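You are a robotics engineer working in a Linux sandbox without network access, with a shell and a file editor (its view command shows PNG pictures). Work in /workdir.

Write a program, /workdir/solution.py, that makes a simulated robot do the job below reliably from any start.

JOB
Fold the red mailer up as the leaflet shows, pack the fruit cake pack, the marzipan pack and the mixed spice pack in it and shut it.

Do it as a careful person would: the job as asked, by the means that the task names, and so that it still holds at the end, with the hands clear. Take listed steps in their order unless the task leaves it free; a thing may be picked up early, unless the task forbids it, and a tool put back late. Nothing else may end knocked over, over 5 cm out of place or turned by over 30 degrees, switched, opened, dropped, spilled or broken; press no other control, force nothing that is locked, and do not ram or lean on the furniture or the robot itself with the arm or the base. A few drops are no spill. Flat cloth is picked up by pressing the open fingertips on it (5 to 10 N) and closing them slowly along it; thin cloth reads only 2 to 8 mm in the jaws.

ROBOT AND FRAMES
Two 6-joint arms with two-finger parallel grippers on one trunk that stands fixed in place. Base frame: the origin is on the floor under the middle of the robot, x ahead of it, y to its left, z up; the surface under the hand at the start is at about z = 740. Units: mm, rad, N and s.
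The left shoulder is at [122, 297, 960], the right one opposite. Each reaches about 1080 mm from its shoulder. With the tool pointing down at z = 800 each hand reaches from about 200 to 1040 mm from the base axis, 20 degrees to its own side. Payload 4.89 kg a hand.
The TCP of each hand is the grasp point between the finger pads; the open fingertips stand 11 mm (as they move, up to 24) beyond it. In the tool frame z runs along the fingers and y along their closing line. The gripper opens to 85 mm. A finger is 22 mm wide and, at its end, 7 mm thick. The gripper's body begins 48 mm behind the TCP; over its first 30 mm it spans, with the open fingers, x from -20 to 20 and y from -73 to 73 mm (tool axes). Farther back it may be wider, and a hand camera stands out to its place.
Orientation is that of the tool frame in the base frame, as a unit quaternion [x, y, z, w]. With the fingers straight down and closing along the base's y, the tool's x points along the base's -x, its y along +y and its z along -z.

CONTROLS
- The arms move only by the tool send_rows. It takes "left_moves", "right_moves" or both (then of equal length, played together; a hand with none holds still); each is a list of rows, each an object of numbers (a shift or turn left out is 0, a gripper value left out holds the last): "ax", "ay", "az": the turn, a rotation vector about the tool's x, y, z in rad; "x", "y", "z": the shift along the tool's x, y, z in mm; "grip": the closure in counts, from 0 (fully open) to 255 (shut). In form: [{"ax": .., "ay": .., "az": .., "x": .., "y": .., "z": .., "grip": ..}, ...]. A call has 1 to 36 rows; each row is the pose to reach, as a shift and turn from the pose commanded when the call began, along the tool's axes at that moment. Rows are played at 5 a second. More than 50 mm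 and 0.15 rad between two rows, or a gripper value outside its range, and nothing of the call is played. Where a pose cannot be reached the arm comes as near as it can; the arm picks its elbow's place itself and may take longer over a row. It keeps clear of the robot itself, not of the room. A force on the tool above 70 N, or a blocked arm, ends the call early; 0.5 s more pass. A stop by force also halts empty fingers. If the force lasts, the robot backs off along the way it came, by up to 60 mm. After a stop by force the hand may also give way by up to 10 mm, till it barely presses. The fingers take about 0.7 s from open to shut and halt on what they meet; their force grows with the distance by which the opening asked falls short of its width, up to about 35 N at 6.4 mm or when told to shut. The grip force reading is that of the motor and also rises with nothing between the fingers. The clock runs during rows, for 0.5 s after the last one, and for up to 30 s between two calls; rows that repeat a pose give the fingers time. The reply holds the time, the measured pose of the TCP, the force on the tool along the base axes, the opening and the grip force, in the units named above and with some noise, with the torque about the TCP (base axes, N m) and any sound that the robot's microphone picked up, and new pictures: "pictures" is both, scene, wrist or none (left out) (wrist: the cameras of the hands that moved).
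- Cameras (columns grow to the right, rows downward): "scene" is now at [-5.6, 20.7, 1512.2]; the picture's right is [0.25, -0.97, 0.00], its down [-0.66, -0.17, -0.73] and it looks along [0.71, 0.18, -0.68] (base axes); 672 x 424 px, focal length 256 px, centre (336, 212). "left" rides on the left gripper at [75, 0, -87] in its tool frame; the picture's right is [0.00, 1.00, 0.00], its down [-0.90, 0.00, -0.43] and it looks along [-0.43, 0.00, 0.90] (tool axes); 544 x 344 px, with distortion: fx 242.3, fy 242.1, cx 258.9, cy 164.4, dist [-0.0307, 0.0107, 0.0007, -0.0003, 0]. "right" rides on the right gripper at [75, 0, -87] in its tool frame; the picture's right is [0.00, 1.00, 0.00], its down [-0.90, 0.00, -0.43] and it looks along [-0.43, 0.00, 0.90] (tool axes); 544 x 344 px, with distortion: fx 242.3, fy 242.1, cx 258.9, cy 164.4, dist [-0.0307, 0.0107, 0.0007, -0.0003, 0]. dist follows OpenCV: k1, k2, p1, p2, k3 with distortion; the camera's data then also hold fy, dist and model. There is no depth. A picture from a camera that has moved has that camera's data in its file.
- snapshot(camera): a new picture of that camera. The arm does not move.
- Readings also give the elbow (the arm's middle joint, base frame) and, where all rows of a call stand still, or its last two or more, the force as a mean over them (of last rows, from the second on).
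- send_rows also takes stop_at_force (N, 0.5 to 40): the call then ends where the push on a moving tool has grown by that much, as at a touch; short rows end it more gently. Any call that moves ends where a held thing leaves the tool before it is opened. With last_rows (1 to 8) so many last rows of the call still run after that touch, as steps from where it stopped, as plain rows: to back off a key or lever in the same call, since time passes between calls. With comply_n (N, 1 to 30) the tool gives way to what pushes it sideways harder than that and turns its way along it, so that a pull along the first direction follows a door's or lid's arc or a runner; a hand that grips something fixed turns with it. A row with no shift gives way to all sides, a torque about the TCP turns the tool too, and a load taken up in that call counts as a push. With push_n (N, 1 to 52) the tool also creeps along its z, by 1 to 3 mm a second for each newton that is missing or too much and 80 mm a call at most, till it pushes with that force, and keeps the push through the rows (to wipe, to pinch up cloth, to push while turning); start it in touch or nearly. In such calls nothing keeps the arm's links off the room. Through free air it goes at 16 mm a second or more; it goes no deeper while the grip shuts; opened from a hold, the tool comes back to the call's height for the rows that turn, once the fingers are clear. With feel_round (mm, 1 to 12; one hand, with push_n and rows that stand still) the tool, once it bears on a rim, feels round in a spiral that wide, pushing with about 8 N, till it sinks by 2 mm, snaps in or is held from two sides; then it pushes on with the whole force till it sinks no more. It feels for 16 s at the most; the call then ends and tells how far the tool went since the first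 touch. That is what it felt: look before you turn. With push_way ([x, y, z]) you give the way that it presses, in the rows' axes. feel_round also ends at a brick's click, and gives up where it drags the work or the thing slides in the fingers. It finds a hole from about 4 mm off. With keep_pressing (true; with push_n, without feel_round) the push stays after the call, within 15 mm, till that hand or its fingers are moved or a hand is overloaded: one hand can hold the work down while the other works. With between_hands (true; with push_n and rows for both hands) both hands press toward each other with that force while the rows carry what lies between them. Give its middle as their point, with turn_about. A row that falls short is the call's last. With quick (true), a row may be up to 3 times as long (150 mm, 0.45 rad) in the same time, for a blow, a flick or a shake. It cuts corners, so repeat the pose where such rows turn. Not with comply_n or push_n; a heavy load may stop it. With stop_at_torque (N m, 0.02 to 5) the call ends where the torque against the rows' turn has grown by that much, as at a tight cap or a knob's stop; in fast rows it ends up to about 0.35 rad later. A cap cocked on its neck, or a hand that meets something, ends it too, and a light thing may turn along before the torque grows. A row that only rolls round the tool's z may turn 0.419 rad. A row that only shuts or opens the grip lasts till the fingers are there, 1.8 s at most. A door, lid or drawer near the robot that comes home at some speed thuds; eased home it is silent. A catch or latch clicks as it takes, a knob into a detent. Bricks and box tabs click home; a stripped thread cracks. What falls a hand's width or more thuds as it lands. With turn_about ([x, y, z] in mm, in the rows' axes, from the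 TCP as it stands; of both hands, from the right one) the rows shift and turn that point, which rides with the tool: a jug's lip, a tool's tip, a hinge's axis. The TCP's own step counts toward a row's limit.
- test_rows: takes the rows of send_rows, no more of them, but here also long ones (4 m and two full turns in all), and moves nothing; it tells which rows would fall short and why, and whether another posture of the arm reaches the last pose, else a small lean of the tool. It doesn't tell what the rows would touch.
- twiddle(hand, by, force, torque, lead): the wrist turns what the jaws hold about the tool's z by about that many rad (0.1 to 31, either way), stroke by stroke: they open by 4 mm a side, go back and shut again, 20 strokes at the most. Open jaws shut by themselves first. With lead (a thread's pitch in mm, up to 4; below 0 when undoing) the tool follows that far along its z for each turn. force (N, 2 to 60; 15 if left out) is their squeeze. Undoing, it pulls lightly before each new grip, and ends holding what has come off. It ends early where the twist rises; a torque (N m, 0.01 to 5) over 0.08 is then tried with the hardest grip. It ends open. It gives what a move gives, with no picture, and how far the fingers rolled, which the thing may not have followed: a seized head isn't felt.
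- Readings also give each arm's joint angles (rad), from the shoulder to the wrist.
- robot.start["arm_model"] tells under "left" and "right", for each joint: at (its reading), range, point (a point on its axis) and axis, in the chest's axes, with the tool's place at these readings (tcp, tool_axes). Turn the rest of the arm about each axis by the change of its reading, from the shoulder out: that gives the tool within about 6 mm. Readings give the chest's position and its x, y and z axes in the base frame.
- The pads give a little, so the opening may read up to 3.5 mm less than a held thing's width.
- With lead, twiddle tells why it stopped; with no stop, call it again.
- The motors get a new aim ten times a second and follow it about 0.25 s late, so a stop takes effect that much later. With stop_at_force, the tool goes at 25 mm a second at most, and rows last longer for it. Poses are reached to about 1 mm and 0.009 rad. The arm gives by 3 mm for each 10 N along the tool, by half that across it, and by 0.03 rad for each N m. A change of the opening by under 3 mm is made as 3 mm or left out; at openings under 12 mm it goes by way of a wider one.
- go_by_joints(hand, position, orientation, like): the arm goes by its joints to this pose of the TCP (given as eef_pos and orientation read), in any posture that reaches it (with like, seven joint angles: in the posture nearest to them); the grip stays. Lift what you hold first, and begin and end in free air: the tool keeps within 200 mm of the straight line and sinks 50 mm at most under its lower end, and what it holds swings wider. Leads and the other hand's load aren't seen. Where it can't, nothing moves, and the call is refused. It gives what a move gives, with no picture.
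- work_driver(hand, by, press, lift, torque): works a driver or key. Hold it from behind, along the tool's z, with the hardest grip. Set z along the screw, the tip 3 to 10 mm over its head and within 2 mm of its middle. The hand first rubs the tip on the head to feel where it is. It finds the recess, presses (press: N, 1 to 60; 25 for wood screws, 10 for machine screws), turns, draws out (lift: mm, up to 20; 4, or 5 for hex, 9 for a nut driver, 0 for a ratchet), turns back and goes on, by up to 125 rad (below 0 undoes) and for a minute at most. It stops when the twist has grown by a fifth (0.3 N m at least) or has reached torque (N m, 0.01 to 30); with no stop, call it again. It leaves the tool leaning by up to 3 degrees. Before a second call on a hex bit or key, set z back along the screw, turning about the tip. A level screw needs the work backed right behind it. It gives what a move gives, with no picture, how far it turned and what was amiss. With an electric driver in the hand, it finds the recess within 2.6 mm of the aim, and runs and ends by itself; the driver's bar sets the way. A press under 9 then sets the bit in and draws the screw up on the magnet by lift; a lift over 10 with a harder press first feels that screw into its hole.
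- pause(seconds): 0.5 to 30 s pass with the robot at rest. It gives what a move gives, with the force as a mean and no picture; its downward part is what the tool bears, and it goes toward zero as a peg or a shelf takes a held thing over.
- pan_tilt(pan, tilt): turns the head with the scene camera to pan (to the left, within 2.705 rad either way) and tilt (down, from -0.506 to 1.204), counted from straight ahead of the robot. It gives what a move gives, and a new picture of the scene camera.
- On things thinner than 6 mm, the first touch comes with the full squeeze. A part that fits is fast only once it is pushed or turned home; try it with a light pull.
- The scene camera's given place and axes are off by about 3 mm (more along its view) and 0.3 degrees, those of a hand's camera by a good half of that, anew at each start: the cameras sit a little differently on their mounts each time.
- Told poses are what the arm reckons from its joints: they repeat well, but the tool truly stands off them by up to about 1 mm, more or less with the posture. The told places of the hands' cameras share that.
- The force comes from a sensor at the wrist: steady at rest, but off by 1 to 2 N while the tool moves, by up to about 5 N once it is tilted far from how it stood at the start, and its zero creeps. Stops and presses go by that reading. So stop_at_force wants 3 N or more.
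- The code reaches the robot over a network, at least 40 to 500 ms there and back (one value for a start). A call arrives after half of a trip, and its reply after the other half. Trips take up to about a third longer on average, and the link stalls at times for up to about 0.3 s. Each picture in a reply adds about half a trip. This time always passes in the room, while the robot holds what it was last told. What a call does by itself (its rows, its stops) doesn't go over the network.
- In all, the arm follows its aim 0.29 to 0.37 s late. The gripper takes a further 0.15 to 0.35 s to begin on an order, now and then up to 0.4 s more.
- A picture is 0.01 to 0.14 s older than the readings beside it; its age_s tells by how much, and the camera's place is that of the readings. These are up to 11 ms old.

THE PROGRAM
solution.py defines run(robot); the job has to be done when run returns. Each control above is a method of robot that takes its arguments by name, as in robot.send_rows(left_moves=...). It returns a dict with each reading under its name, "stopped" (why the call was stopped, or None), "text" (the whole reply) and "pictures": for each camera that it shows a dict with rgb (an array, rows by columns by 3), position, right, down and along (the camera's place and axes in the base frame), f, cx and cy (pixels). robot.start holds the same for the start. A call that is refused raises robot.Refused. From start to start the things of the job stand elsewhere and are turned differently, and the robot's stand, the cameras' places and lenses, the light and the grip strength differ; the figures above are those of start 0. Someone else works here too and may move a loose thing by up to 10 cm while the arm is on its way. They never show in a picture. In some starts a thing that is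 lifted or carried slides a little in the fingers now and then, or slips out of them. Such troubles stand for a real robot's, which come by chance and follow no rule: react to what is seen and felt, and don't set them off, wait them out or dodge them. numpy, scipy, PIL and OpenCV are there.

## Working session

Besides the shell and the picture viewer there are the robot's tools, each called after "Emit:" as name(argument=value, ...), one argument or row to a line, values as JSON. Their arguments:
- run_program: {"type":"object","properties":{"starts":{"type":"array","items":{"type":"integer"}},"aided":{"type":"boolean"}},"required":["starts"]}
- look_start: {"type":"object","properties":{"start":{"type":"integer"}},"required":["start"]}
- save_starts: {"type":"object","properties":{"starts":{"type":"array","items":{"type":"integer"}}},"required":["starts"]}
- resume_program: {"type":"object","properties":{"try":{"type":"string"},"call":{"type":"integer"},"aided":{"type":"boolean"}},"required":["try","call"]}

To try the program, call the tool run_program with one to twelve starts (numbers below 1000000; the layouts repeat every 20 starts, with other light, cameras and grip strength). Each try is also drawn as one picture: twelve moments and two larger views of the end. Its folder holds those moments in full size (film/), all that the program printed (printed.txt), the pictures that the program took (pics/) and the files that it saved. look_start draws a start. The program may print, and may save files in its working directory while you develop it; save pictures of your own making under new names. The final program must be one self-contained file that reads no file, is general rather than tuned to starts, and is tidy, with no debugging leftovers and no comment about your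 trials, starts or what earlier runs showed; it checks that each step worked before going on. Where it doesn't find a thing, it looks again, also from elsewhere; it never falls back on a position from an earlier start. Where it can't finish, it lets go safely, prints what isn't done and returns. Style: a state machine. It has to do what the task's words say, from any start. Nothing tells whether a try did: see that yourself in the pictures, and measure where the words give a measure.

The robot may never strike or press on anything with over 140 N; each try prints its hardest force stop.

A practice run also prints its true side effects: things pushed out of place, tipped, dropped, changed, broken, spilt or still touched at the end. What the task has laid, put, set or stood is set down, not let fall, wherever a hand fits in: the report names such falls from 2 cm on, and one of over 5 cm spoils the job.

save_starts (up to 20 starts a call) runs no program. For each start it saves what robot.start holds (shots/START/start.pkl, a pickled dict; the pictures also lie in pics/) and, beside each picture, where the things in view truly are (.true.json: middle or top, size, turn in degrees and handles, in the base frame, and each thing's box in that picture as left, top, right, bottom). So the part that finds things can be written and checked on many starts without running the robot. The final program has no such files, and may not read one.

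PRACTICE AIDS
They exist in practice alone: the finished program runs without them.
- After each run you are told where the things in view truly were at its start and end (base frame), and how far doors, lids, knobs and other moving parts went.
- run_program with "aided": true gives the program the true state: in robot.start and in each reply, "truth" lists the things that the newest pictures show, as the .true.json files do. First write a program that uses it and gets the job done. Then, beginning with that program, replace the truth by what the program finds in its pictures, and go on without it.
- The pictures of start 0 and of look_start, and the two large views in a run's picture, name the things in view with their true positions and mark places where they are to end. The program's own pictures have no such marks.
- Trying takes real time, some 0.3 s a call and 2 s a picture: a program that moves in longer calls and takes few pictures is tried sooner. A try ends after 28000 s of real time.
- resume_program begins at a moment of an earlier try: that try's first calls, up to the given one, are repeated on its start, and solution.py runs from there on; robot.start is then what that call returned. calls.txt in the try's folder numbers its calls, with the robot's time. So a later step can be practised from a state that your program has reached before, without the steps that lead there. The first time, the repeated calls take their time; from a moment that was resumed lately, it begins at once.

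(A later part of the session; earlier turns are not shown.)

```bash
cd /workdir && ls -la src dev
```

```text
dev:
total 392
drwxr-xr-x  2 agent agent  4096 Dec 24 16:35 .
drwxr-xr-x 10 agent agent  4096 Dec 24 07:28 ..
-rw-r--r--  1 agent agent  2000 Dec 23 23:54 aid.py
-rw-r--r--  1 agent agent  4122 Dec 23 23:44 base.py
-rw-r--r--  1 agent agent  1608 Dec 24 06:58 c1.py
-rw-r--r--  1 agent agent  7555 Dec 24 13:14 dbg.py
-rw-r--r--  1 agent agent  2123 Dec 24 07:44 dbg_old.py
-rw-r--r--  1 agent agent   865 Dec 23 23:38 e1.py
-rw-r--r--  1 agent agent   629 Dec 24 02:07 e10.py
-rw-r--r--  1 agent agent   617 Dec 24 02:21 e11.py
-rw-r--r--  1 agent agent   360 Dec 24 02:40 e12.py
-rw-r--r--  1 agent agent   770 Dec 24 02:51 e13.py
-rw-r--r--  1 agent agent   997 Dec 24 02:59 e14.py
-rw-r--r--  1 agent agent   859 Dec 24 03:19 e15.py
-rw-r--r--  1 agent agent   561 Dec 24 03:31 e16.py
-rw-r--r--  1 agent agent   721 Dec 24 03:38 e17.py
-rw-r--r--  1 agent agent   910 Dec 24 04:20 e18.py
-rw-r--r--  1 agent agent   396 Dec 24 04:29 e19.py
-rw-r--r--  1 agent agent   908 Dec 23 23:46 e2.py
-rw-r--r--  1 agent agent   908 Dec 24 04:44 e20.py
-rw-r--r--  1 agent agent   928 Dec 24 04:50 e21.py
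-rw-r--r--  1 agent agent   978 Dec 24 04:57 e22.py
-rw-r--r--  1 agent agent  1134 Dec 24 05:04 e23.py
-rw-r--r--  1 agent agent   422 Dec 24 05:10 e24.py
-rw-r--r--  1 agent agent  1416 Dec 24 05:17 e25.py
-rw-r--r--  1 agent agent   408 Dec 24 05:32 e26.py
-rw-r--r--  1 agent agent   886 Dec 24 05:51 e27.py
-rw-r--r--  1 agent agent   454 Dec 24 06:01 e28.py
-rw-r--r--  1 agent agent   849 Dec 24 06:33 e29.py
-rw-r--r--  1 agent agent   712 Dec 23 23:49 e3.py
-rw-r--r--  1 agent agent   877 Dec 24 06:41 e30.py
-rw-r--r--  1 agent agent   544 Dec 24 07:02 e31.py
-rw-r--r--  1 agent agent  3241 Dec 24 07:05 e32.py
-rw-r--r--  1 agent agent  1241 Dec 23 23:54 e4.py
-rw-r--r--  1 agent agent  1414 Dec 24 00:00 e5.py
-rw-r--r--  1 agent agent  1030 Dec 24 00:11 e6.py
-rw-r--r--  1 agent agent  1079 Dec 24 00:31 e7.py
-rw-r--r--  1 agent agent  1452 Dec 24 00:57 e8.py
-rw-r--r--  1 agent agent  1678 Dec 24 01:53 e9.py
-rwxr-xr-x  1 agent agent   111 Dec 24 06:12 f.sh
-rw-r--r--  1 agent agent   329 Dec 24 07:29 g.sh
-rw-r--r--  1 agent agent  5367 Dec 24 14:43 ghost.py
-rw-r--r--  1 agent agent   598 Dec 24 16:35 inside.py
-rw-r--r--  1 agent agent  1279 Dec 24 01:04 kin.py
-rw-r--r--  1 agent agent   567 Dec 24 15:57 lint.py
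-rw-r--r--  1 agent agent   195 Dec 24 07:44 loc.py
-rw-r--r--  1 agent agent  1143 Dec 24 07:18 look.py
-rw-r--r--  1 agent agent  4379 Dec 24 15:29 mc.py
-rw-r--r--  1 agent agent   377 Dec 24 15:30 mc.sh
-rwxr-xr-x  1 agent agent   142 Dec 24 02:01 mk.sh
-rw-r--r--  1 agent agent   550 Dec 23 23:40 mont.py
-rw-r--r--  1 agent agent  6222 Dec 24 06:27 old_lid.py
-rwxr-xr-x  1 agent agent   121 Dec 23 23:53 p.sh
-rw-r--r--  1 agent agent   622 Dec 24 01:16 plans.py
-rwxr-xr-x  1 agent agent   208 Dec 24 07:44 res.sh
-rw-r--r--  1 agent agent  1630 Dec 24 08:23 rr.py
-rw-r--r--  1 agent agent 18476 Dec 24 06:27 sim.py
-rw-r--r--  1 agent agent   923 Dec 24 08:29 st.py
-rw-r--r--  1 agent agent   173 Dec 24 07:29 sub.py
-rw-r--r--  1 agent agent   874 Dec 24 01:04 t0.py
-rw-r--r--  1 agent agent   647 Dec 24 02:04 t1.py
-rw-r--r--  1 agent agent   641 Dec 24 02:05 t2.py
-rw-r--r--  1 agent agent   636 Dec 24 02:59 t3.py
-rw-r--r--  1 agent agent   365 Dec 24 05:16 t4.py
-rw-r--r--  1 agent agent   447 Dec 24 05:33 t5.py
-rw-r--r--  1 agent agent   707 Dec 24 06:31 t6.py
-rw-r--r--  1 agent agent   292 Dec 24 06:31 t7.py
-rw-r--r--  1 agent agent   497 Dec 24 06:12 t8.py
-rw-r--r--  1 agent agent   768 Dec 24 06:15 t9.py
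-rw-r--r--  1 agent agent  1098 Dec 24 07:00 v1.py
-rw-r--r--  1 agent agent  1677 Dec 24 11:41 v10.py
-rw-r--r--  1 agent agent   822 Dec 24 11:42 v11.py
-rw-r--r--  1 agent agent  1199 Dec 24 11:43 v12.py
-rw-r--r--  1 agent agent  1535 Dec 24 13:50 v13.py
-rw-r--r--  1 agent agent  1408 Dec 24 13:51 v14.py
-rw-r--r--  1 agent agent  3060 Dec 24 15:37 v15.py
-rw-r--r--  1 agent agent  2107 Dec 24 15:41 v16.py
-rw-r--r--  1 agent agent   707 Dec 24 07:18 v2.py
-rw-r--r--  1 agent agent  2614 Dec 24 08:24 v3.py
-rw-r--r--  1 agent agent  1328 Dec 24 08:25 v4.py
-rw-r--r--  1 agent agent   724 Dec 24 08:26 v5.py
-rw-r--r--  1 agent agent  1275 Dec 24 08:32 v6.py
-rw-r--r--  1 agent agent   687 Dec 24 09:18 v7.py
-rw-r--r--  1 agent agent  1414 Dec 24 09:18 v8.py
-rw-r--r--  1 agent agent   732 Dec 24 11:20 v9.py
-rw-r--r--  1 agent agent  1334 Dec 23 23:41 vis.py
-rw-r--r--  1 agent agent  4206 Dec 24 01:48 w1.py
-rw-r--r--  1 agent agent   873 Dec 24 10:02 x1.py

src:
total 116
drwxr-xr-x  2 agent agent  4096 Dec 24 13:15 .
drwxr-xr-x 10 agent agent  4096 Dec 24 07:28 ..
-rw-r--r--  1 agent agent 11933 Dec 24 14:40 a_rig.py
-rw-r--r--  1 agent agent  4907 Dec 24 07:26 b_model.py
-rw-r--r--  1 agent agent 17132 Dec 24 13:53 c_see.py
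-rw-r--r--  1 agent agent  5266 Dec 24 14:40 d_cell.py
-rw-r--r--  1 agent agent 14153 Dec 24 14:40 e_fold.py
-rw-r--r--  1 agent agent 16816 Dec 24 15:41 f_pack.py
-rw-r--r--  1 agent agent  6819 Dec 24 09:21 g_lid.py
-rw-r--r--  1 agent agent 15155 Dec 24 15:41 h_job.py
```

```bash
cd /workdir && cat src/f_pack.py src/h_job.py | head -c 29000
```

```text
# For each pack: where it is set down in the mailer, where it is pushed from there, and its turn.
STOWAGE = {SPICE: ((24, -12), (56, -12), 90), MARZIPAN: ((-14, 0), (-14, 32), 0), CAKE: ((-23, -15), (-23, -15), 0)}
# Other places that the fingers get at, for when a pack has fallen into the mailer and lies in the way.
SPARE_STOWAGE = [((u, v), (u, v), crosswise) for crosswise in (0, 90) for u in range(-28, 29, 7) for v in (-2, 3)]


class Grasp:
    """A way to hold a pack: where the camera points seen from its length, and the tilt towards the camera."""

    def __init__(self, hand, camera, tilt):
        self.hand, self.camera, self.tilt = hand, camera, tilt

    def span(self, pack):
        return pack.size[1] if self.camera % 180 == 0 else pack.size[0]

    def opening(self, pack):
        return min(85.0, self.span(pack) + 26)

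    def height(self, pack):
        """How far above the pack's underside the fingertips stand. The cake is held high, to clear the front wall."""
        return (19.0 if pack.name == CAKE and not self.tilt else 6.0) + FACE * np.sin(np.radians(self.tilt))

    def pose(self, pack):
        """The pose in which the fingertips stand beside the pack."""
        camera, height = heading(pack.yaw + self.camera), self.height(pack)
        axes = tool(camera, camera, self.tilt)
        tips = pack.foot + UP * height - camera * np.tan(np.radians(self.tilt)) * (pack.size[2] - height) / 2
        return Pose(tips + axes[:, 2] * draw_back(self.span(pack)), axes)


class EndGrasp(Grasp):
    """A grasp on the near end of a pack, with the hand askew towards the arm. The pack turns as the fingers shut."""

    def __init__(self, hand, camera, askew):
        super().__init__(hand, camera, 42)
        self.askew = askew

    def opening(self, pack):
        return min(85.0, super().opening(pack) + abs(self.askew) / 2)

    def point(self, pack):
        return pack.foot + heading(pack.yaw + self.camera) * (pack.size[0] / 2 - 12 - abs(self.askew) / 3)

    def turned(self, pack):
        point = self.point(pack)
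        return Pack(pack.name, point + turn(UP, self.askew) @ (pack.foot - point), pack.yaw + self.askew)

    def pose(self, pack):
        axes = super().pose(self.turned(pack)).axes
        return Pose(self.point(pack) + UP * self.height(pack) + axes[:, 2] * draw_back(self.span(pack)), axes)


class Packer(Workplace):
    """The moves that handle the packs."""

    def neighbours(self, pack):
        return [other_pack.sheets()[0][0] for other_pack in self.packs.values() if other_pack.name != pack.name]

    def homes(self, pack):
        """For each hand, the nearer one first, the way from a pack to the foot of its arm."""
        return sorted(((hand, self.rig.arm[hand].foot - pack.foot) for hand in HANDS),
                      key=lambda home: np.linalg.norm(home[1][:2]))

    def possible(self, pack, grasps, bend):
        """Those of the grasps that the arms can take, with the fingers clear of the other packs and the mailer."""
        neighbours = room(footprint(self.neighbours(pack)) == 0)
        walls = room(footprint([corners for corners in self.box.corners() if corners[:, 2].max() > TABLE + 35]) == 0)
        for grasp in grasps:
            pose = grasp.pose(pack)
            fingers, knuckles = ([pose.tip + pose.axes[:, 1] * sign * (grasp.opening(pack) / 2 + out)
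                                  for sign in (1, -1)] for out in (4, 22))
            if (min(lookup(neighbours, fingers).min(), lookup(walls, knuckles).min()) >= 15
                    and self.suits(grasp.hand, pose, bend) and self.suits(grasp.hand, pose.moved(UP * 70), bend - 0.15)):
                yield grasp

    def grasps(self, pack, for_packing=False):
        """The grasps by which a pack can be lifted, the better ones first."""
        tilts = (0,) if for_packing else (0, 20, 32, 42)
        ways = (0,) if for_packing or pack.name == CAKE else (0, 90)
        return self.possible(pack, [Grasp(hand, way + 180 * (heading(pack.yaw + way) @ home < 0), tilt)
                                    for tilt in tilts for way in ways for hand, home in self.homes(pack)], 0.35)

    def end_grasps(self, pack):
        grasps = []
        for hand, home in self.homes(pack):
            camera = 180 * (heading(pack.yaw) @ home < 0)
            grasps.append(EndGrasp(hand, camera, np.clip(wrap(bearing(home) - pack.yaw - camera), -35, 35)))
        return self.possible(pack, grasps, 0.2)

    def close_look(self, name, grasp):
        """Finds a pack again from right above it."""
        before, clearance = self.packs[name], 240 if self.box.folds["back wall"] > 20 else 130
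        for height in (110, 190):
            hover = self.rig.arm[grasp.hand].raised(grasp.pose(before), TABLE + height)
            views = self.look({grasp.hand: hover.gripping(counts(grasp.opening(before)))}, clearance, "wrist")
            if self.spot_pack(name, views, before.foot):
                break
            clearance = 0
        else:
            self.search(name)
            raise Setback(f"the {name} was not where it had been")
        pack = self.packs[name]
        pack.yaw = before.yaw + wrap(pack.yaw - before.yaw, 180)
        if np.linalg.norm(pack.foot - before.foot) > 30 or abs(pack.yaw - before.yaw) > 25:
            raise Setback(f"the {name} has been moved")
        return pack

    def pinch(self, name, grasp):
        """Shuts the fingers gently on a pack. Gives the pack as it was seen, and the pose of the hand."""
        rig, hand = self.rig, grasp.hand
        self.make_way(other(hand))
        pack = self.close_look(name, grasp)
        pose, span = grasp.pose(pack), grasp.span(pack)
        rig.move(hand, pose.moved(UP * 55), pose.moved(UP * 32))
        if not rig.move(hand, pose, step=8, stop_at_force=5):
            raise Setback(f"the fingers met the {name}")
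        rig.move(hand, pose.gripping(counts(span - 2.3)), dwell=5)
        if abs(rig.width(hand) - span) > 3 or rig.reply[hand + "_finger_force"] < 2:
            rig.move(hand, pose.gripping(counts(grasp.opening(pack))), dwell=3)
            raise Setback(f"the {name} is not in the fingers")
        return pack, pose

    def take(self, name, grasp):
        pack, pose = self.pinch(name, grasp)
        self.held, self.trail = (pack, grasp), []
        self.rig.move(grasp.hand, pose.moved(UP * 36), step=15)

    def tow(self, name, grasp):
        """Turns a pack by its end, and draws it towards the arm as far as the table is bare."""
        rig, hand = self.rig, grasp.hand
        pack, pose = self.pinch(name, grasp)
        pack, home = grasp.turned(pack), level(rig.arm[hand].foot - pack.foot)
        bare = (footprint(self.box.corners() + self.neighbours(pack)) == 0) & (self.table.inside > 10)
        shifts = [np.zeros(3)]
        for swing in range(-60, 61, 20):
            steps = [heading(bearing(home) + swing) * length for length in range(10, 81, 10)]
            shifts += takewhile(lambda step: bare[footprint([pack.sheets()[0][0] + step]) > 0].all(), steps)
        shift = max(shifts, key=lambda step: step @ home)
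        rig.move(hand, pose.moved(shift), step=10, dwell=1)
        self.packs[name] = Pack(name, pack.foot + shift, pack.yaw)
        self.release(hand, grasp.span(pack) + 14)

    def below_hand(self):
        """Where the pack in the hand would stand if it went straight down."""
        pack, grasp = self.held
        now = self.rig.measured(grasp.hand)
        return Pack(pack.name, (*now.tip[:2], TABLE), bearing(now.axes[:, 1]) + 90 - grasp.camera)

    def still_held(self):
        if self.held and self.rig.reply[self.held[1].hand + "_finger_force"] < 1.5:
            self.packs[self.held[0].name], self.held = self.below_hand(), None
        return self.held is not None

    def convey(self, path, **options):
        """Carries the pack through these poses, and keeps them in mind for the way back."""
        pack, grasp = self.held
        self.trail += [self.rig.aim[grasp.hand], *path]
        self.rig.move(grasp.hand, *path, step=35, **options)
        if not self.still_held():
            raise Setback(f"the {pack.name} has slipped out")

    def set_down(self, place, tolerance=14.0):
        """Lowers the pack from over that place until it stands, and lets go of it."""
        rig, grasp = self.rig, self.held[1]
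        pose = grasp.pose(place)
        rig.move(grasp.hand, pose.moved(-UP * 0.5), step=5, stop_at_force=4)
        now = rig.aim[grasp.hand]
        if now.tip[2] > pose.tip[2] + tolerance:
            raise Setback(f"something is under the {place.name}")
        rig.move(grasp.hand, now.gripping(counts(grasp.span(place) + 5)), dwell=3)
        self.held, self.packs[place.name] = None, place
        rig.reach(grasp.hand, now.moved(UP * 30), now.moved(UP * 68), step=25)

    def put_back(self):
        """Takes the pack back the way it came, unless that has failed already, and sets it down."""
        hand, trail, self.trail = self.held[1].hand, self.trail, []
        if trail:
            now, points = self.rig.aim[hand], np.array([pose.tip[:2] for pose in trail])
            gaps = np.linalg.norm(points - now.tip[:2], axis=1)
            leg = np.argmin(gaps[:-1] + gaps[1:] - np.linalg.norm(np.diff(points, axis=0), axis=1))
            self.rig.move(hand, now.moved(UP * max(0.0, trail[leg].tip[2] - now.tip[2])), *trail[leg::-1], step=35)
        self.set_down(self.below_hand(), np.inf)

    def parking(self, pack, grasp, free):
        """The nearest of the free places at which the pack can be set down, and picked up again for packing."""
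        arm, free = self.rig.arm[grasp.hand], np.min([free, self.table.inside - 12, self.table.clear - 30], axis=0)
        free -= pack.radius
        for other_pack in self.packs.values():
            if other_pack.name != pack.name:
                free = np.minimum(free, distance_to(other_pack.foot) - 125)
        reach, nearer = distance_to(arm.foot), np.min([distance_to(self.rig.arm[hand].foot) for hand in HANDS], axis=0)
        cells = PLAN[(free > 0) & (reach > 450) & (reach < 850 + 3 * grasp.tilt) & (nearer < 850)][::3]
        costs = (np.linalg.norm(cells - pack.foot[:2], axis=1) + 0.5 * np.linalg.norm(cells - self.spot[:2], axis=1)
                 + 8 * np.maximum(pack.radius + 55 - lookup(self.table.inside, cells), 0)
                 + 1000 * (lookup(reach, cells) >= 850))
        for cell in cells[np.argsort(costs)][::5][:60]:
            place = Pack(pack.name, (*cell, TABLE), bearing(arm.foot[:2] - cell) - grasp.camera)
            if self.suits(grasp.hand, grasp.pose(place), 0.5) and any(self.grasps(place, for_packing=True)):
                return place
        return None

    def park(self, name, free):
        """Moves a pack, low over the table, to where the plan of free room has enough of it. Tells whether it could."""
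        for grasp in self.grasps(self.packs[name]):
            place = self.parking(self.packs[name], grasp, free)
            if place:
                self.take(name, grasp)
                above = grasp.pose(place).moved(UP * (36 if self.box.folds["front wall"] < 20 else 70))
                self.convey(self.rig.route(grasp.hand, above, above.tip[2] - TABLE))
                self.set_down(place)
                return True
        return False

    def shift_pack(self, name, free):
        """Parks a pack. If that cannot be done yet, a pack that lies in the way is parked, or this one is drawn nearer."""
        pack = self.packs[name]
        beside = [near.name for near in self.packs.values()
                  if near is not pack and near.name not in self.packed and np.linalg.norm(near.foot - pack.foot) < 115]
        if any(self.park(which, free) for which in (name, *beside)):
            return
        grasp = None if any(self.grasps(pack)) else next(self.end_grasps(pack), None)
        if grasp is None:
            raise Trouble(f"the {name} cannot be moved to a free place")
        self.tow(name, grasp)

    def pile(self, centre, yaw, length, width):
        """How high the packs in the mailer stand within that rectangle."""
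        ring, height = cv2.boxPoints((centre[:2], (length, width), yaw)), TABLE + CARD
        for name in self.packed:
            top = self.packs[name].sheets()[0][0]
            if cv2.intersectConvexConvex(ring, np.float32(top[:, :2]))[0] > 0:
                height = max(height, top[0, 2])
        return height

    def berth(self, name, grasp):
        """The place in the mailer for a pack, and the point to which it is pushed from there."""
        box, (length, width, tall), options = self.box, PACK_SIZES[name], []
        for start, goal, crosswise in [STOWAGE[name], *SPARE_STOWAGE]:
            camera = box.way(0, -1) if crosswise else box.way(side_of(grasp.hand), 0)
            place = Pack(name, box.at(*start), bearing(camera) - grasp.camera)
            floor = place.foot[2] = self.pile(place.foot, place.yaw, length + 4, width + 4)
            borne = all(self.pile(place.foot + 7 * heading(angle), 0, 1, 1) == floor for angle in range(0, 360, 60))
            fingers = self.pile(place.foot, place.yaw, 2 * FACE + 2, width + 22) < floor + grasp.height(place)
            if borne and fingers and floor + tall < TABLE + WALL_HEIGHT - 3:
                free = self.pile(box.at(*goal), place.yaw, length, width) == floor == TABLE + CARD
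                options.append((floor, place, box.at(*goal) if free else place.foot))
        if not options:
            raise Trouble(f"there is no room left for the {name}")
        return min(options, key=lambda option: option[0])[1:]

    def stow(self, grasp, place):
        """Takes a pack round the side of the mailer, under the lid's flaps, and sets it down inside."""
        self.take(place.name, grasp)
        rig, box, hand, pose = self.rig, self.box, grasp.hand, grasp.pose(place)
        (u, v), (far, deep) = box.local(place.foot), box.local(self.packs[place.name].foot)
        side = np.sign(far)

        def over(at_u, at_v, height):
            return pose.moved(box.at(at_u, at_v, height) - place.foot)

        if abs(far) < 230:
            self.convey([rig.aim[hand].moved(box.at(side * 230, deep) - box.at(far, deep))])
        self.convey([*rig.route(hand, over(side * 190, -45, 39), 0), over(side * 165, -45, 80), over(u, -45, 80),
                     over(u, v, 80)], dwell=1, pictures="wrist")
        shift = self.slide_in_fingers(place, TABLE + 80)
        if np.linalg.norm(shift) > 13:
            raise Setback(f"the {place.name} is not held by its middle")
        rig.move(hand, rig.aim[hand].moved(-shift))
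        self.set_down(Pack(place.name, place.foot - shift, place.yaw))
        self.packs[place.name] = place

    def slide_in_fingers(self, place, height):
        """How far the pack, held at that height over its place, sits off the middle of the fingers."""
        seen = find_pack(self.views(), place.name, distance_to(place.foot) < 90, height, place.foot)
        along = heading(place.yaw)
        return along * (0.0 if seen is None else (seen.foot - place.foot) @ along)

    def nudge(self, hand, pack, goal, gap):
        """Pushes a pack along the floor, to where the open fingers would not fit between it and the wall."""
        rig, box = self.rig, self.box
        sideways = abs(heading(pack.yaw) @ box.way(0, 1)) > 0.7
        way = box.way(1, 0) if sideways else box.way(0, 1)
        behind = pack.foot - way * (pack.size[1] / 2 + FACE) + UP * 5
        first = Pose(behind - way * gap, tool(box.way(0, -1)), counts(0 if sideways else 26))
        last = first.moved(way * (gap + way @ (goal - pack.foot)))
        rig.reach(hand, *[first.moved(UP * 66)] * 4, first.moved(UP * 26))
        if rig.move(hand, first, step=5, stop_at_force=4):
            rig.move(hand, last, last, last.moved(-way * 4), step=7)
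            self.packs[pack.name] = Pack(pack.name, goal + UP * CARD, pack.yaw)
        rig.reach(hand, rig.aim[hand].moved(UP * 66), step=25)

    def spot_inside(self, hand, name):
        """Looks into the mailer from straight above. Tells whether the pack is seen there."""
        rig, box, before = self.rig, self.box, self.packs[name]
        now = rig.aim[hand]
        if np.linalg.norm(box.local(now.tip)) < HALF_LENGTH:
            rig.move(hand, now.moved(box.way(0, -1) * max(0.0, box.local(now.tip)[1] + 45)))
        views = self.look({hand: Pose(box.at(0, -45, 170), tool(box.way(side_of(hand), 0)), OPEN)}, 170, "wrist")
        pack = find_pack(views, name, footprint(box.corners()[:1]) > 0, max(before.foot[2], TABLE + CARD), before.foot)
        if pack is None or np.any(np.abs(box.local(pack.foot)) > (HALF_LENGTH - 15, HALF_WIDTH - 10)):
            return False
        self.packs[name] = pack
        return True


FRONT_WALL_UP = {"front wall": 85, "left front ear": -16, "right front ear": -16}


def work_spot(table, arms):
    """The place on the table at which both arms have the most room round the mailer."""
    right, left = (distance_to(arms[hand].foot) for hand in ("right", "left"))
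    margin = np.min([table.inside - 95, (865 - right) / 2, (left - 570) / 2, (735 - left) / 2,
                     (table.clear - 310) / 2], axis=0)
    score = np.minimum(margin, 12) - distance_to(vec(690, 160)) / 20
    return vec(*PLAN[np.unravel_index(score.argmax(), score.shape)], TABLE)


class Job(Closer, Packer):
    """The state machine. Each state does one step, checks it, and names the state that follows."""

    # For each state: how often it may be entered, and what is left undone if the job ends there.
    STATES = {
        "survey": (3, "finding the mailer and the packs"),
        "clear_table": (22, "making room round the mailer"),
        "fetch": (9, "drawing the mailer within reach"),
        "front_wall": (14, "folding the front wall"),
        "move_to_spot": (6, "moving the mailer to the work spot"),
        "back_wall": (6, "folding the back wall"),
        "turn_to_front": (5, "turning the mailer to the front"),
        "ears": (7, "folding the ears"),
        "outer_walls": (8, "raising the outer walls"),
        "inner_walls": (6, "locking the inner walls"),
        "lid_flaps": (9, "folding the lid's wings and tuck flap"),
        "pack": (14, "packing"),
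        "shut": (4, "shutting the lid"),
    }

    def __init__(self, robot):
        super().__init__(robot)
        self.state = "survey"
        self.way_round = None    # how the mailer was last planned to be carried
        self.worked = set()      # the ears that a finger has been over
        self.locked = []         # the sides whose tabs have clicked home

    def run(self):
        visits, shaken = Counter(), False
        while self.state != "done":
            visits[self.state] += 1
            limit, step = self.STATES[self.state]
            try:
                if visits[self.state] > limit:
                    raise Trouble("it did not work in several attempts")
                if shaken:
                    self.recover()
                self.state, shaken = getattr(self, self.state)(), False
            except (Setback, self.rig.robot.Refused) as setback:
                print(f"Setback in {step}: {setback}")
                shaken = True
            except Trouble as trouble:
                self.give_up(trouble)
                return
        print("The mailer is folded, packed and shut.")

    def withdraw(self):
        """Sets down what is held, and lifts both hands off the work."""
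        rig = self.rig
        if self.still_held():
            self.put_back()
        for hand in HANDS:
            if rig.measured(hand).tip[2] < TABLE + 190:
                self.release(hand, 60 if rig.width(hand) > 0.8 else 0)

    def recover(self):
        self.withdraw()
        if self.box:
            self.spot_packs(self.observe())

    def give_up(self, trouble):
        steps = [step for _, step in self.STATES.values()][list(self.STATES).index(self.state):]
        print(f"Stopped because {trouble}. Not done: {', '.join(steps)}.")
        try:
            self.withdraw()
            for hand in HANDS:
                self.make_way(hand)
        except (Setback, self.rig.robot.Refused) as setback:
            print(f"The hands could not be drawn back all the way: {setback}")

    def spot_packs(self, views):
        """Notes where the views show loose packs to have been moved to."""
        for name, before in list(self.packs.items()):
            if name not in self.packed and self.spot_pack(name, views, before.foot):
                if np.linalg.norm(self.packs[name].foot - before.foot) < 20:
                    self.packs[name] = before

    def at_spot(self, yaw):
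        return np.linalg.norm(self.box.centre - self.spot) < 25 and abs(wrap(self.box.yaw - yaw)) < 8

    def within_reach(self, least):
        """The nearest place, at least that far off, at which the hands get at the front wall."""
        box, towards = self.box, bearing(self.spot - self.box.centre)
        for length in range(least, 320, 20):
            for swing in (0, -20, 20, -40, 40, -60, 60) if length else (0,):
                place = box.placed(box.centre + heading(towards + swing) * length, box.yaw)
                steady = lookup(self.table.inside, [place.centre, place.at(0, 52)]).min() > 70
                if (steady or not length) and self.front_wall_plan(place):
                    return place
        raise Trouble("there is no place at which both hands reach the front wall")

    def carry_stages(self, box, yaw):
        """Places that lead the mailer to the work spot, the short or the long way round, whichever keeps off the leaflet.

        Of two ways that are about as good, the one is kept for which the table has been cleared.
        """
        short = wrap(yaw - box.yaw)
        share = np.linspace(0.0, 1.0, 13)
        early, late = np.minimum(2 * share, 1), np.maximum(2 * share - 1, 0)
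        options = []
        for turning in (short, short - 360 * np.sign(short)):
            for delay, (moves, turns) in enumerate(((share, share), (early, late), (late, early))):
                stages = [box.placed(box.centre + (self.spot - box.centre) * moved, box.yaw + turning * turned)
                          for moved, turned in zip(moves, turns)]
                gaps = np.array([lookup(self.table.clear, np.vstack(stage.corners())).min() for stage in stages])
                way = (yaw, turning > 0, delay)
                cost = np.maximum(50 - gaps, 0).sum() + abs(turning) / 3.5 + 5 * delay + 20 * (way != self.way_round)
                options.append((cost, way, stages))
        _, self.way_round, stages = min(options, key=lambda option: option[0])
        return stages

    def elbow_room(self):
        """For each cell of the plan, how far it is from where the mailer and the hands will pass."""
        stages = [self.box]
        if self.box.folds["front wall"] < 68:
            start = self.within_reach(0)
            stages += [start, start.folded(FRONT_WALL_UP)]
        stages += self.carry_stages(stages[-1], LID_TO_RIGHT)
        swept = footprint([corners for stage in stages for corners in stage.corners()])
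        return np.minimum(room(swept == 0) - 40, distance_to(self.spot) - 262)

    def confirm(self, hand):
        """Makes sure that the mailer was not moved while the other hand went to hold it."""
        before = self.box
        self.observe([hand])
        shift = np.linalg.norm(self.box.centre - before.centre) + 2 * abs(wrap(self.box.yaw - before.yaw))
        if shift > 14:
            raise Setback("the mailer has been moved")
        if shift < 5:
            self.box = before

    def over_tray(self, name):
        return np.all(np.abs(self.box.local(self.packs[name].foot)) < (HALF_LENGTH + 10, HALF_WIDTH + 10))

    def is_packed(self, hand, name):
        """Checks on a pack that was set down in the mailer. If it is not seen there, the table is looked over for it."""
        inside = self.packs[name]
        if not self.spot_inside(hand, name):
            if self.spot_pack(name, self.observe()) and not self.over_tray(name):
                return False
            self.packs[name] = inside
            self.make_way(other(hand))
            self.spot_inside(hand, name)
        return True

    def survey(self):
        views = self.views(self.rig.robot.start)
        box, support = find_blank(views)
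        for pan in (0.5, 0.0, -0.4):
            if support > 0.8:
                break
            for hand in HANDS:
                self.make_way(hand)
            views += self.views(self.rig.robot.pan_tilt(pan=pan, tilt=0.75))
            box, support = find_blank(views)
        if support <= 0.8:
            raise Trouble("the flat mailer is nowhere to be seen")
        self.table, self.box = Table(views), box
        self.spot = work_spot(self.table, self.rig.arm)
        views += self.observe()
        for name in PACK_SIZES:
            if not self.spot_pack(name, views):
                self.search(name)
        return "clear_table"

    def clear_table(self):
        """Parks the packs that lie in the way or out of easy reach."""
        gap = self.elbow_room()
        for name, pack in self.packs.items():
            if lookup(gap, pack.sheets()[0][0]).min() < 0 or not any(self.grasps(pack, for_packing=True)):
                self.shift_pack(name, gap - 8)
                self.spot_packs(self.observe())
                return "clear_table"
        return "front_wall" if self.box.folds["front wall"] < 68 and self.box.folds["back wall"] < 20 else "move_to_spot"

    def fetch(self):
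        shift = self.within_reach(20).centre - self.box.centre
        self.make_way("right")
        self.drag(unit(shift) * min(np.linalg.norm(shift) + 12, 70))
        self.spot_packs(self.observe())
        return "clear_table"

    def front_wall(self):
        plan = self.front_wall_plan(self.box)
        if plan is None:
            return "fetch"
        hand, axes, holder = plan
        self.hold(other(hand), holder, 35)
        self.confirm(hand)
        self.expected = dict(FRONT_WALL_UP)
        self.fold_front_wall(hand, axes)
        self.let_go(other(hand))
        self.spot_packs(self.observe())
        return "clear_table"

    def move_to_spot(self):
        if self.at_spot(LID_TO_RIGHT):
            return "back_wall"
        self.make_way("right")
        self.carry(self.carry_stages(self.box, LID_TO_RIGHT))
        self.spot_packs(self.observe())
        return "clear_table"

    def back_wall(self):
        angle = self.box.folds["back wall"]
        if angle > 62:
            return "turn_to_front"
        if not self.at_spot(LID_TO_RIGHT):
            return "move_to_spot"
        if angle < 24:
            self.expected = {"back wall": 38, "front wall": 77}
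            self.crease_back_wall()
        else:
            self.expected = {"back wall": 74, "lid": -27}
            self.fold_back_wall()
        self.observe()
        return "back_wall"

    def turn_to_front(self):
        if self.at_spot(FRONT_FACING):
            return "ears"
        self.make_way("right")
        self.carry(self.carry_stages(self.box, FRONT_FACING))
        self.observe()
        return "turn_to_front"

    def ears(self):
        for hand in ("right", "left"):
            ends = [end for end in ("back", "front")
                    if (hand, end) not in self.worked or self.box.folds[f"{hand} {end} ear"] < 76]
            if ends:
                self.hold_base(other(hand))
                for end in ends:
                    self.expected[f"{hand} {end} ear"] = 92
                    self.fold_ear(hand, end)
                    self.worked.add((hand, end))
                self.let_go(other(hand))
                self.observe()
                return "ears"
        return "outer_walls"

    def outer_walls(self):
        for hand in ("left", "right"):
            if self.box.folds[f"{hand} outer wall"] < 35:
                self.hold_base(other(hand))
                self.expected = {f"{hand} outer wall": 52, f"{hand} inner wall": 21}
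                self.raise_side(hand)
                self.let_go(other(hand))
                self.observe()
                return "outer_walls"
        return "inner_walls"

    def lock(self, hand):
        """Rolls one side in, and notes that its panels stand square if its tabs click."""
        panels = [f"{hand} {name}" for name in ("outer wall", "wall top", "inner wall", "front ear", "back ear")]
        self.expected = dict(zip(panels, (85, 55, 100)))
        if not self.roll_side(hand, not self.locked):
            raise Setback(f"the tabs of the {hand} wall did not click")
        square = dict.fromkeys([*panels, "front wall", "back wall"], 90.0)
        self.box, self.expected = self.box.folded(square), {}
        self.springy = [name for name in self.springy if name not in square]
        self.locked.append(hand)

    def inner_wall
```

```bash
cd /workdir && cat src/h_job.py | tail -c 5000; sed -n 255,325p runs/067_start191/calls.txt; python3 - <<'E'
import cv2,numpy as np
d='/workdir/runs/067_start191/pics/'
fs=['302_right','304_right','309_right','312_right','315_right','316_right','321_right','327_right','330_left','335_left','341_left','343_left']
ims=[]
for f in fs:
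    im=cv2.imread(d+f+'.png'); cv2.putText(im,f,(5,22),0,.8,(255,255,0),2); ims.append(im)
cv2.imwrite('/workdir/m.png',np.vstack([np.hstack(ims[i:i+3]) for i in range(0,12,3)]))
E
```

```text
         self.fold_back_wall()
        self.observe()
        return "back_wall"

    def turn_to_front(self):
        if self.at_spot(FRONT_FACING):
            return "ears"
        self.make_way("right")
        self.carry(self.carry_stages(self.box, FRONT_FACING))
        self.observe()
        return "turn_to_front"

    def ears(self):
        for hand in ("right", "left"):
            ends = [end for end in ("back", "front")
                    if (hand, end) not in self.worked or self.box.folds[f"{hand} {end} ear"] < 76]
            if ends:
                self.hold_base(other(hand))
                for end in ends:
                    self.expected[f"{hand} {end} ear"] = 92
                    self.fold_ear(hand, end)
                    self.worked.add((hand, end))
                self.let_go(other(hand))
                self.observe()
                return "ears"
        return "outer_walls"

    def outer_walls(self):
        for hand in ("left", "right"):
            if self.box.folds[f"{hand} outer wall"] < 35:
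                self.hold_base(other(hand))
                self.expected = {f"{hand} outer wall": 52, f"{hand} inner wall": 21}
                self.raise_side(hand)
                self.let_go(other(hand))
                self.observe()
                return "outer_walls"
        return "inner_walls"

    def lock(self, hand):
        """Rolls one side in, and notes that its panels stand square if its tabs click."""
        panels = [f"{hand} {name}" for name in ("outer wall", "wall top", "inner wall", "front ear", "back ear")]
        self.expected = dict(zip(panels, (85, 55, 100)))
        if not self.roll_side(hand, not self.locked):
            raise Setback(f"the tabs of the {hand} wall did not click")
        square = dict.fromkeys([*panels, "front wall", "back wall"], 90.0)
        self.box, self.expected = self.box.folded(square), {}
        self.springy = [name for name in self.springy if name not in square]
        self.locked.append(hand)

    def inner_walls(self):
        if len(self.locked) == 2:
            return "lid_flaps"
        if self.locked:
            self.steady("right")
        else:
            self.square_walls("left")
            self.lock("right")
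            self.rig.reach("left", self.rig.aim["left"].moved(UP * 80), loose=True)
            self.observe(["left"])
        self.lock("left")
        for hand in HANDS:
            self.release(hand, 36)
        self.observe()
        return "inner_walls"

    def lid_flaps(self):
        folds = self.box.folds
        hand = next((hand for hand in ("right", "left") if folds[f"{hand} lid wing"] < 78), None)
        if hand:
            self.hold_floor(other(hand))
            self.expected = {f"{hand} lid wing": 88}
            if folds[f"{hand} lid wing"] < 40:
                self.swing_wing(hand)
            self.squeeze_wing(hand)
        elif folds["tuck flap"] < 48:
            hand = "left"
            self.hold_floor(other(hand))
            self.expected = {"tuck flap": 64}
            self.fold_tuck(hand)
        else:
            return "pack"
        self.rig.reach(hand, *self.rig.route(hand, self.lookout(hand), 200))
        self.let_go(other(hand))
        self.spot_packs(self.observe())
        return "lid_flaps"

    def pack(self):
        name = next((name for name in STOWAGE if name not in self.packed), None)
        if name is None:
            self.observe()
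            return "shut"
        if name not in self.packs:
            self.search(name)
        if self.over_tray(name):
            self.make_way("left")
            if self.spot_inside("right", name):    # it slipped out over the mailer
                self.packed.append(name)
            else:
                self.search(name)
            return "pack"
        grasp = next(self.grasps(self.packs[name], for_packing=True), None)
        if grasp is None:
            self.shift_pack(name, distance_to(self.spot) - 230)
            return "pack"
        place, goal = self.berth(name, grasp)
        self.stow(grasp, place)
        self.packed.append(name)
        way = level(goal - place.foot) if np.linalg.norm((goal - place.foot)[:2]) > 1 else np.zeros(3)
        for gap in (6, 11, 15):
            if not self.is_packed(grasp.hand, name):
                self.packed.remove(name)
                break
            if way @ (goal - self.packs[name].foot) < 9:
                break
            self.nudge(grasp.hand, self.packs[name], goal, gap)
        return "pack"

    def shut(self):
        if self.box.folds["lid"] < 72:
            self.steady("right")
            self.expected = {"lid": 90, "tuck flap": 90}
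            self.close_lid("left")
            self.let_go("right")
        level_with_walls = self.press_lid("left")
        self.rig.wait(5.0)
        self.expected["lid"] = 90
        self.observe()
        return "done" if level_with_walls and self.box.folds["lid"] > 80 else "shut"


def run(robot):
    Job(robot).run()
255 788.4 s send_rows
256 791.5 s send_rows
257 792.6 s send_rows
258 796.2 s send_rows
259 797.9 s send_rows
260 801.5 s pause
261 803.8 s send_rows
262 806.1 s send_rows
263 812.1 s send_rows
264 814.2 s send_rows
265 815.3 s send_rows
266 816.6 s send_rows
267 822.2 s send_rows
268 827.3 s send_rows
269 833.0 s send_rows
270 834.4 s send_rows
271 836.4 s send_rows
272 838.9 s send_rows
273 840.1 s send_rows
274 844.2 s send_rows
275 845.7 s send_rows
276 847.0 s send_rows
277 851.7 s send_rows
278 856.8 s send_rows
279 861.9 s send_rows
280 863.8 s send_rows
281 869.9 s send_rows
282 871.3 s send_rows
283 873.3 s send_rows
284 875.8 s send_rows
285 877.0 s send_rows
286 881.9 s send_rows
287 882.9 s send_rows
288 887.1 s send_rows
289 888.7 s send_rows
290 890.2 s send_rows
291 891.3 s send_rows
292 895.6 s send_rows
293 899.6 s send_rows
294 903.9 s send_rows
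295 905.1 s send_rows
296 907.1 s send_rows
297 909.6 s send_rows
298 910.9 s send_rows
299 916.0 s send_rows
300 916.9 s send_rows
301 920.4 s send_rows
302 922.2 s send_rows
303 923.7 s send_rows
304 924.6 s send_rows
305 928.7 s send_rows
306 934.1 s send_rows
307 936.0 s send_rows
308 942.6 s send_rows
309 944.7 s send_rows
310 945.8 s send_rows
311 952.4 s send_rows
312 953.9 s send_rows
313 961.5 s send_rows
314 964.0 s send_rows
315 967.6 s pause
316 968.7 s send_rows
317 969.8 s send_rows
318 971.2 s send_rows
319 974.6 s send_rows
320 977.1 s send_rows
321 982.0 s send_rows
322 983.3 s send_rows
323 988.8 s pause
324 994.1 s send_rows
325 996.0 s send_rows
```

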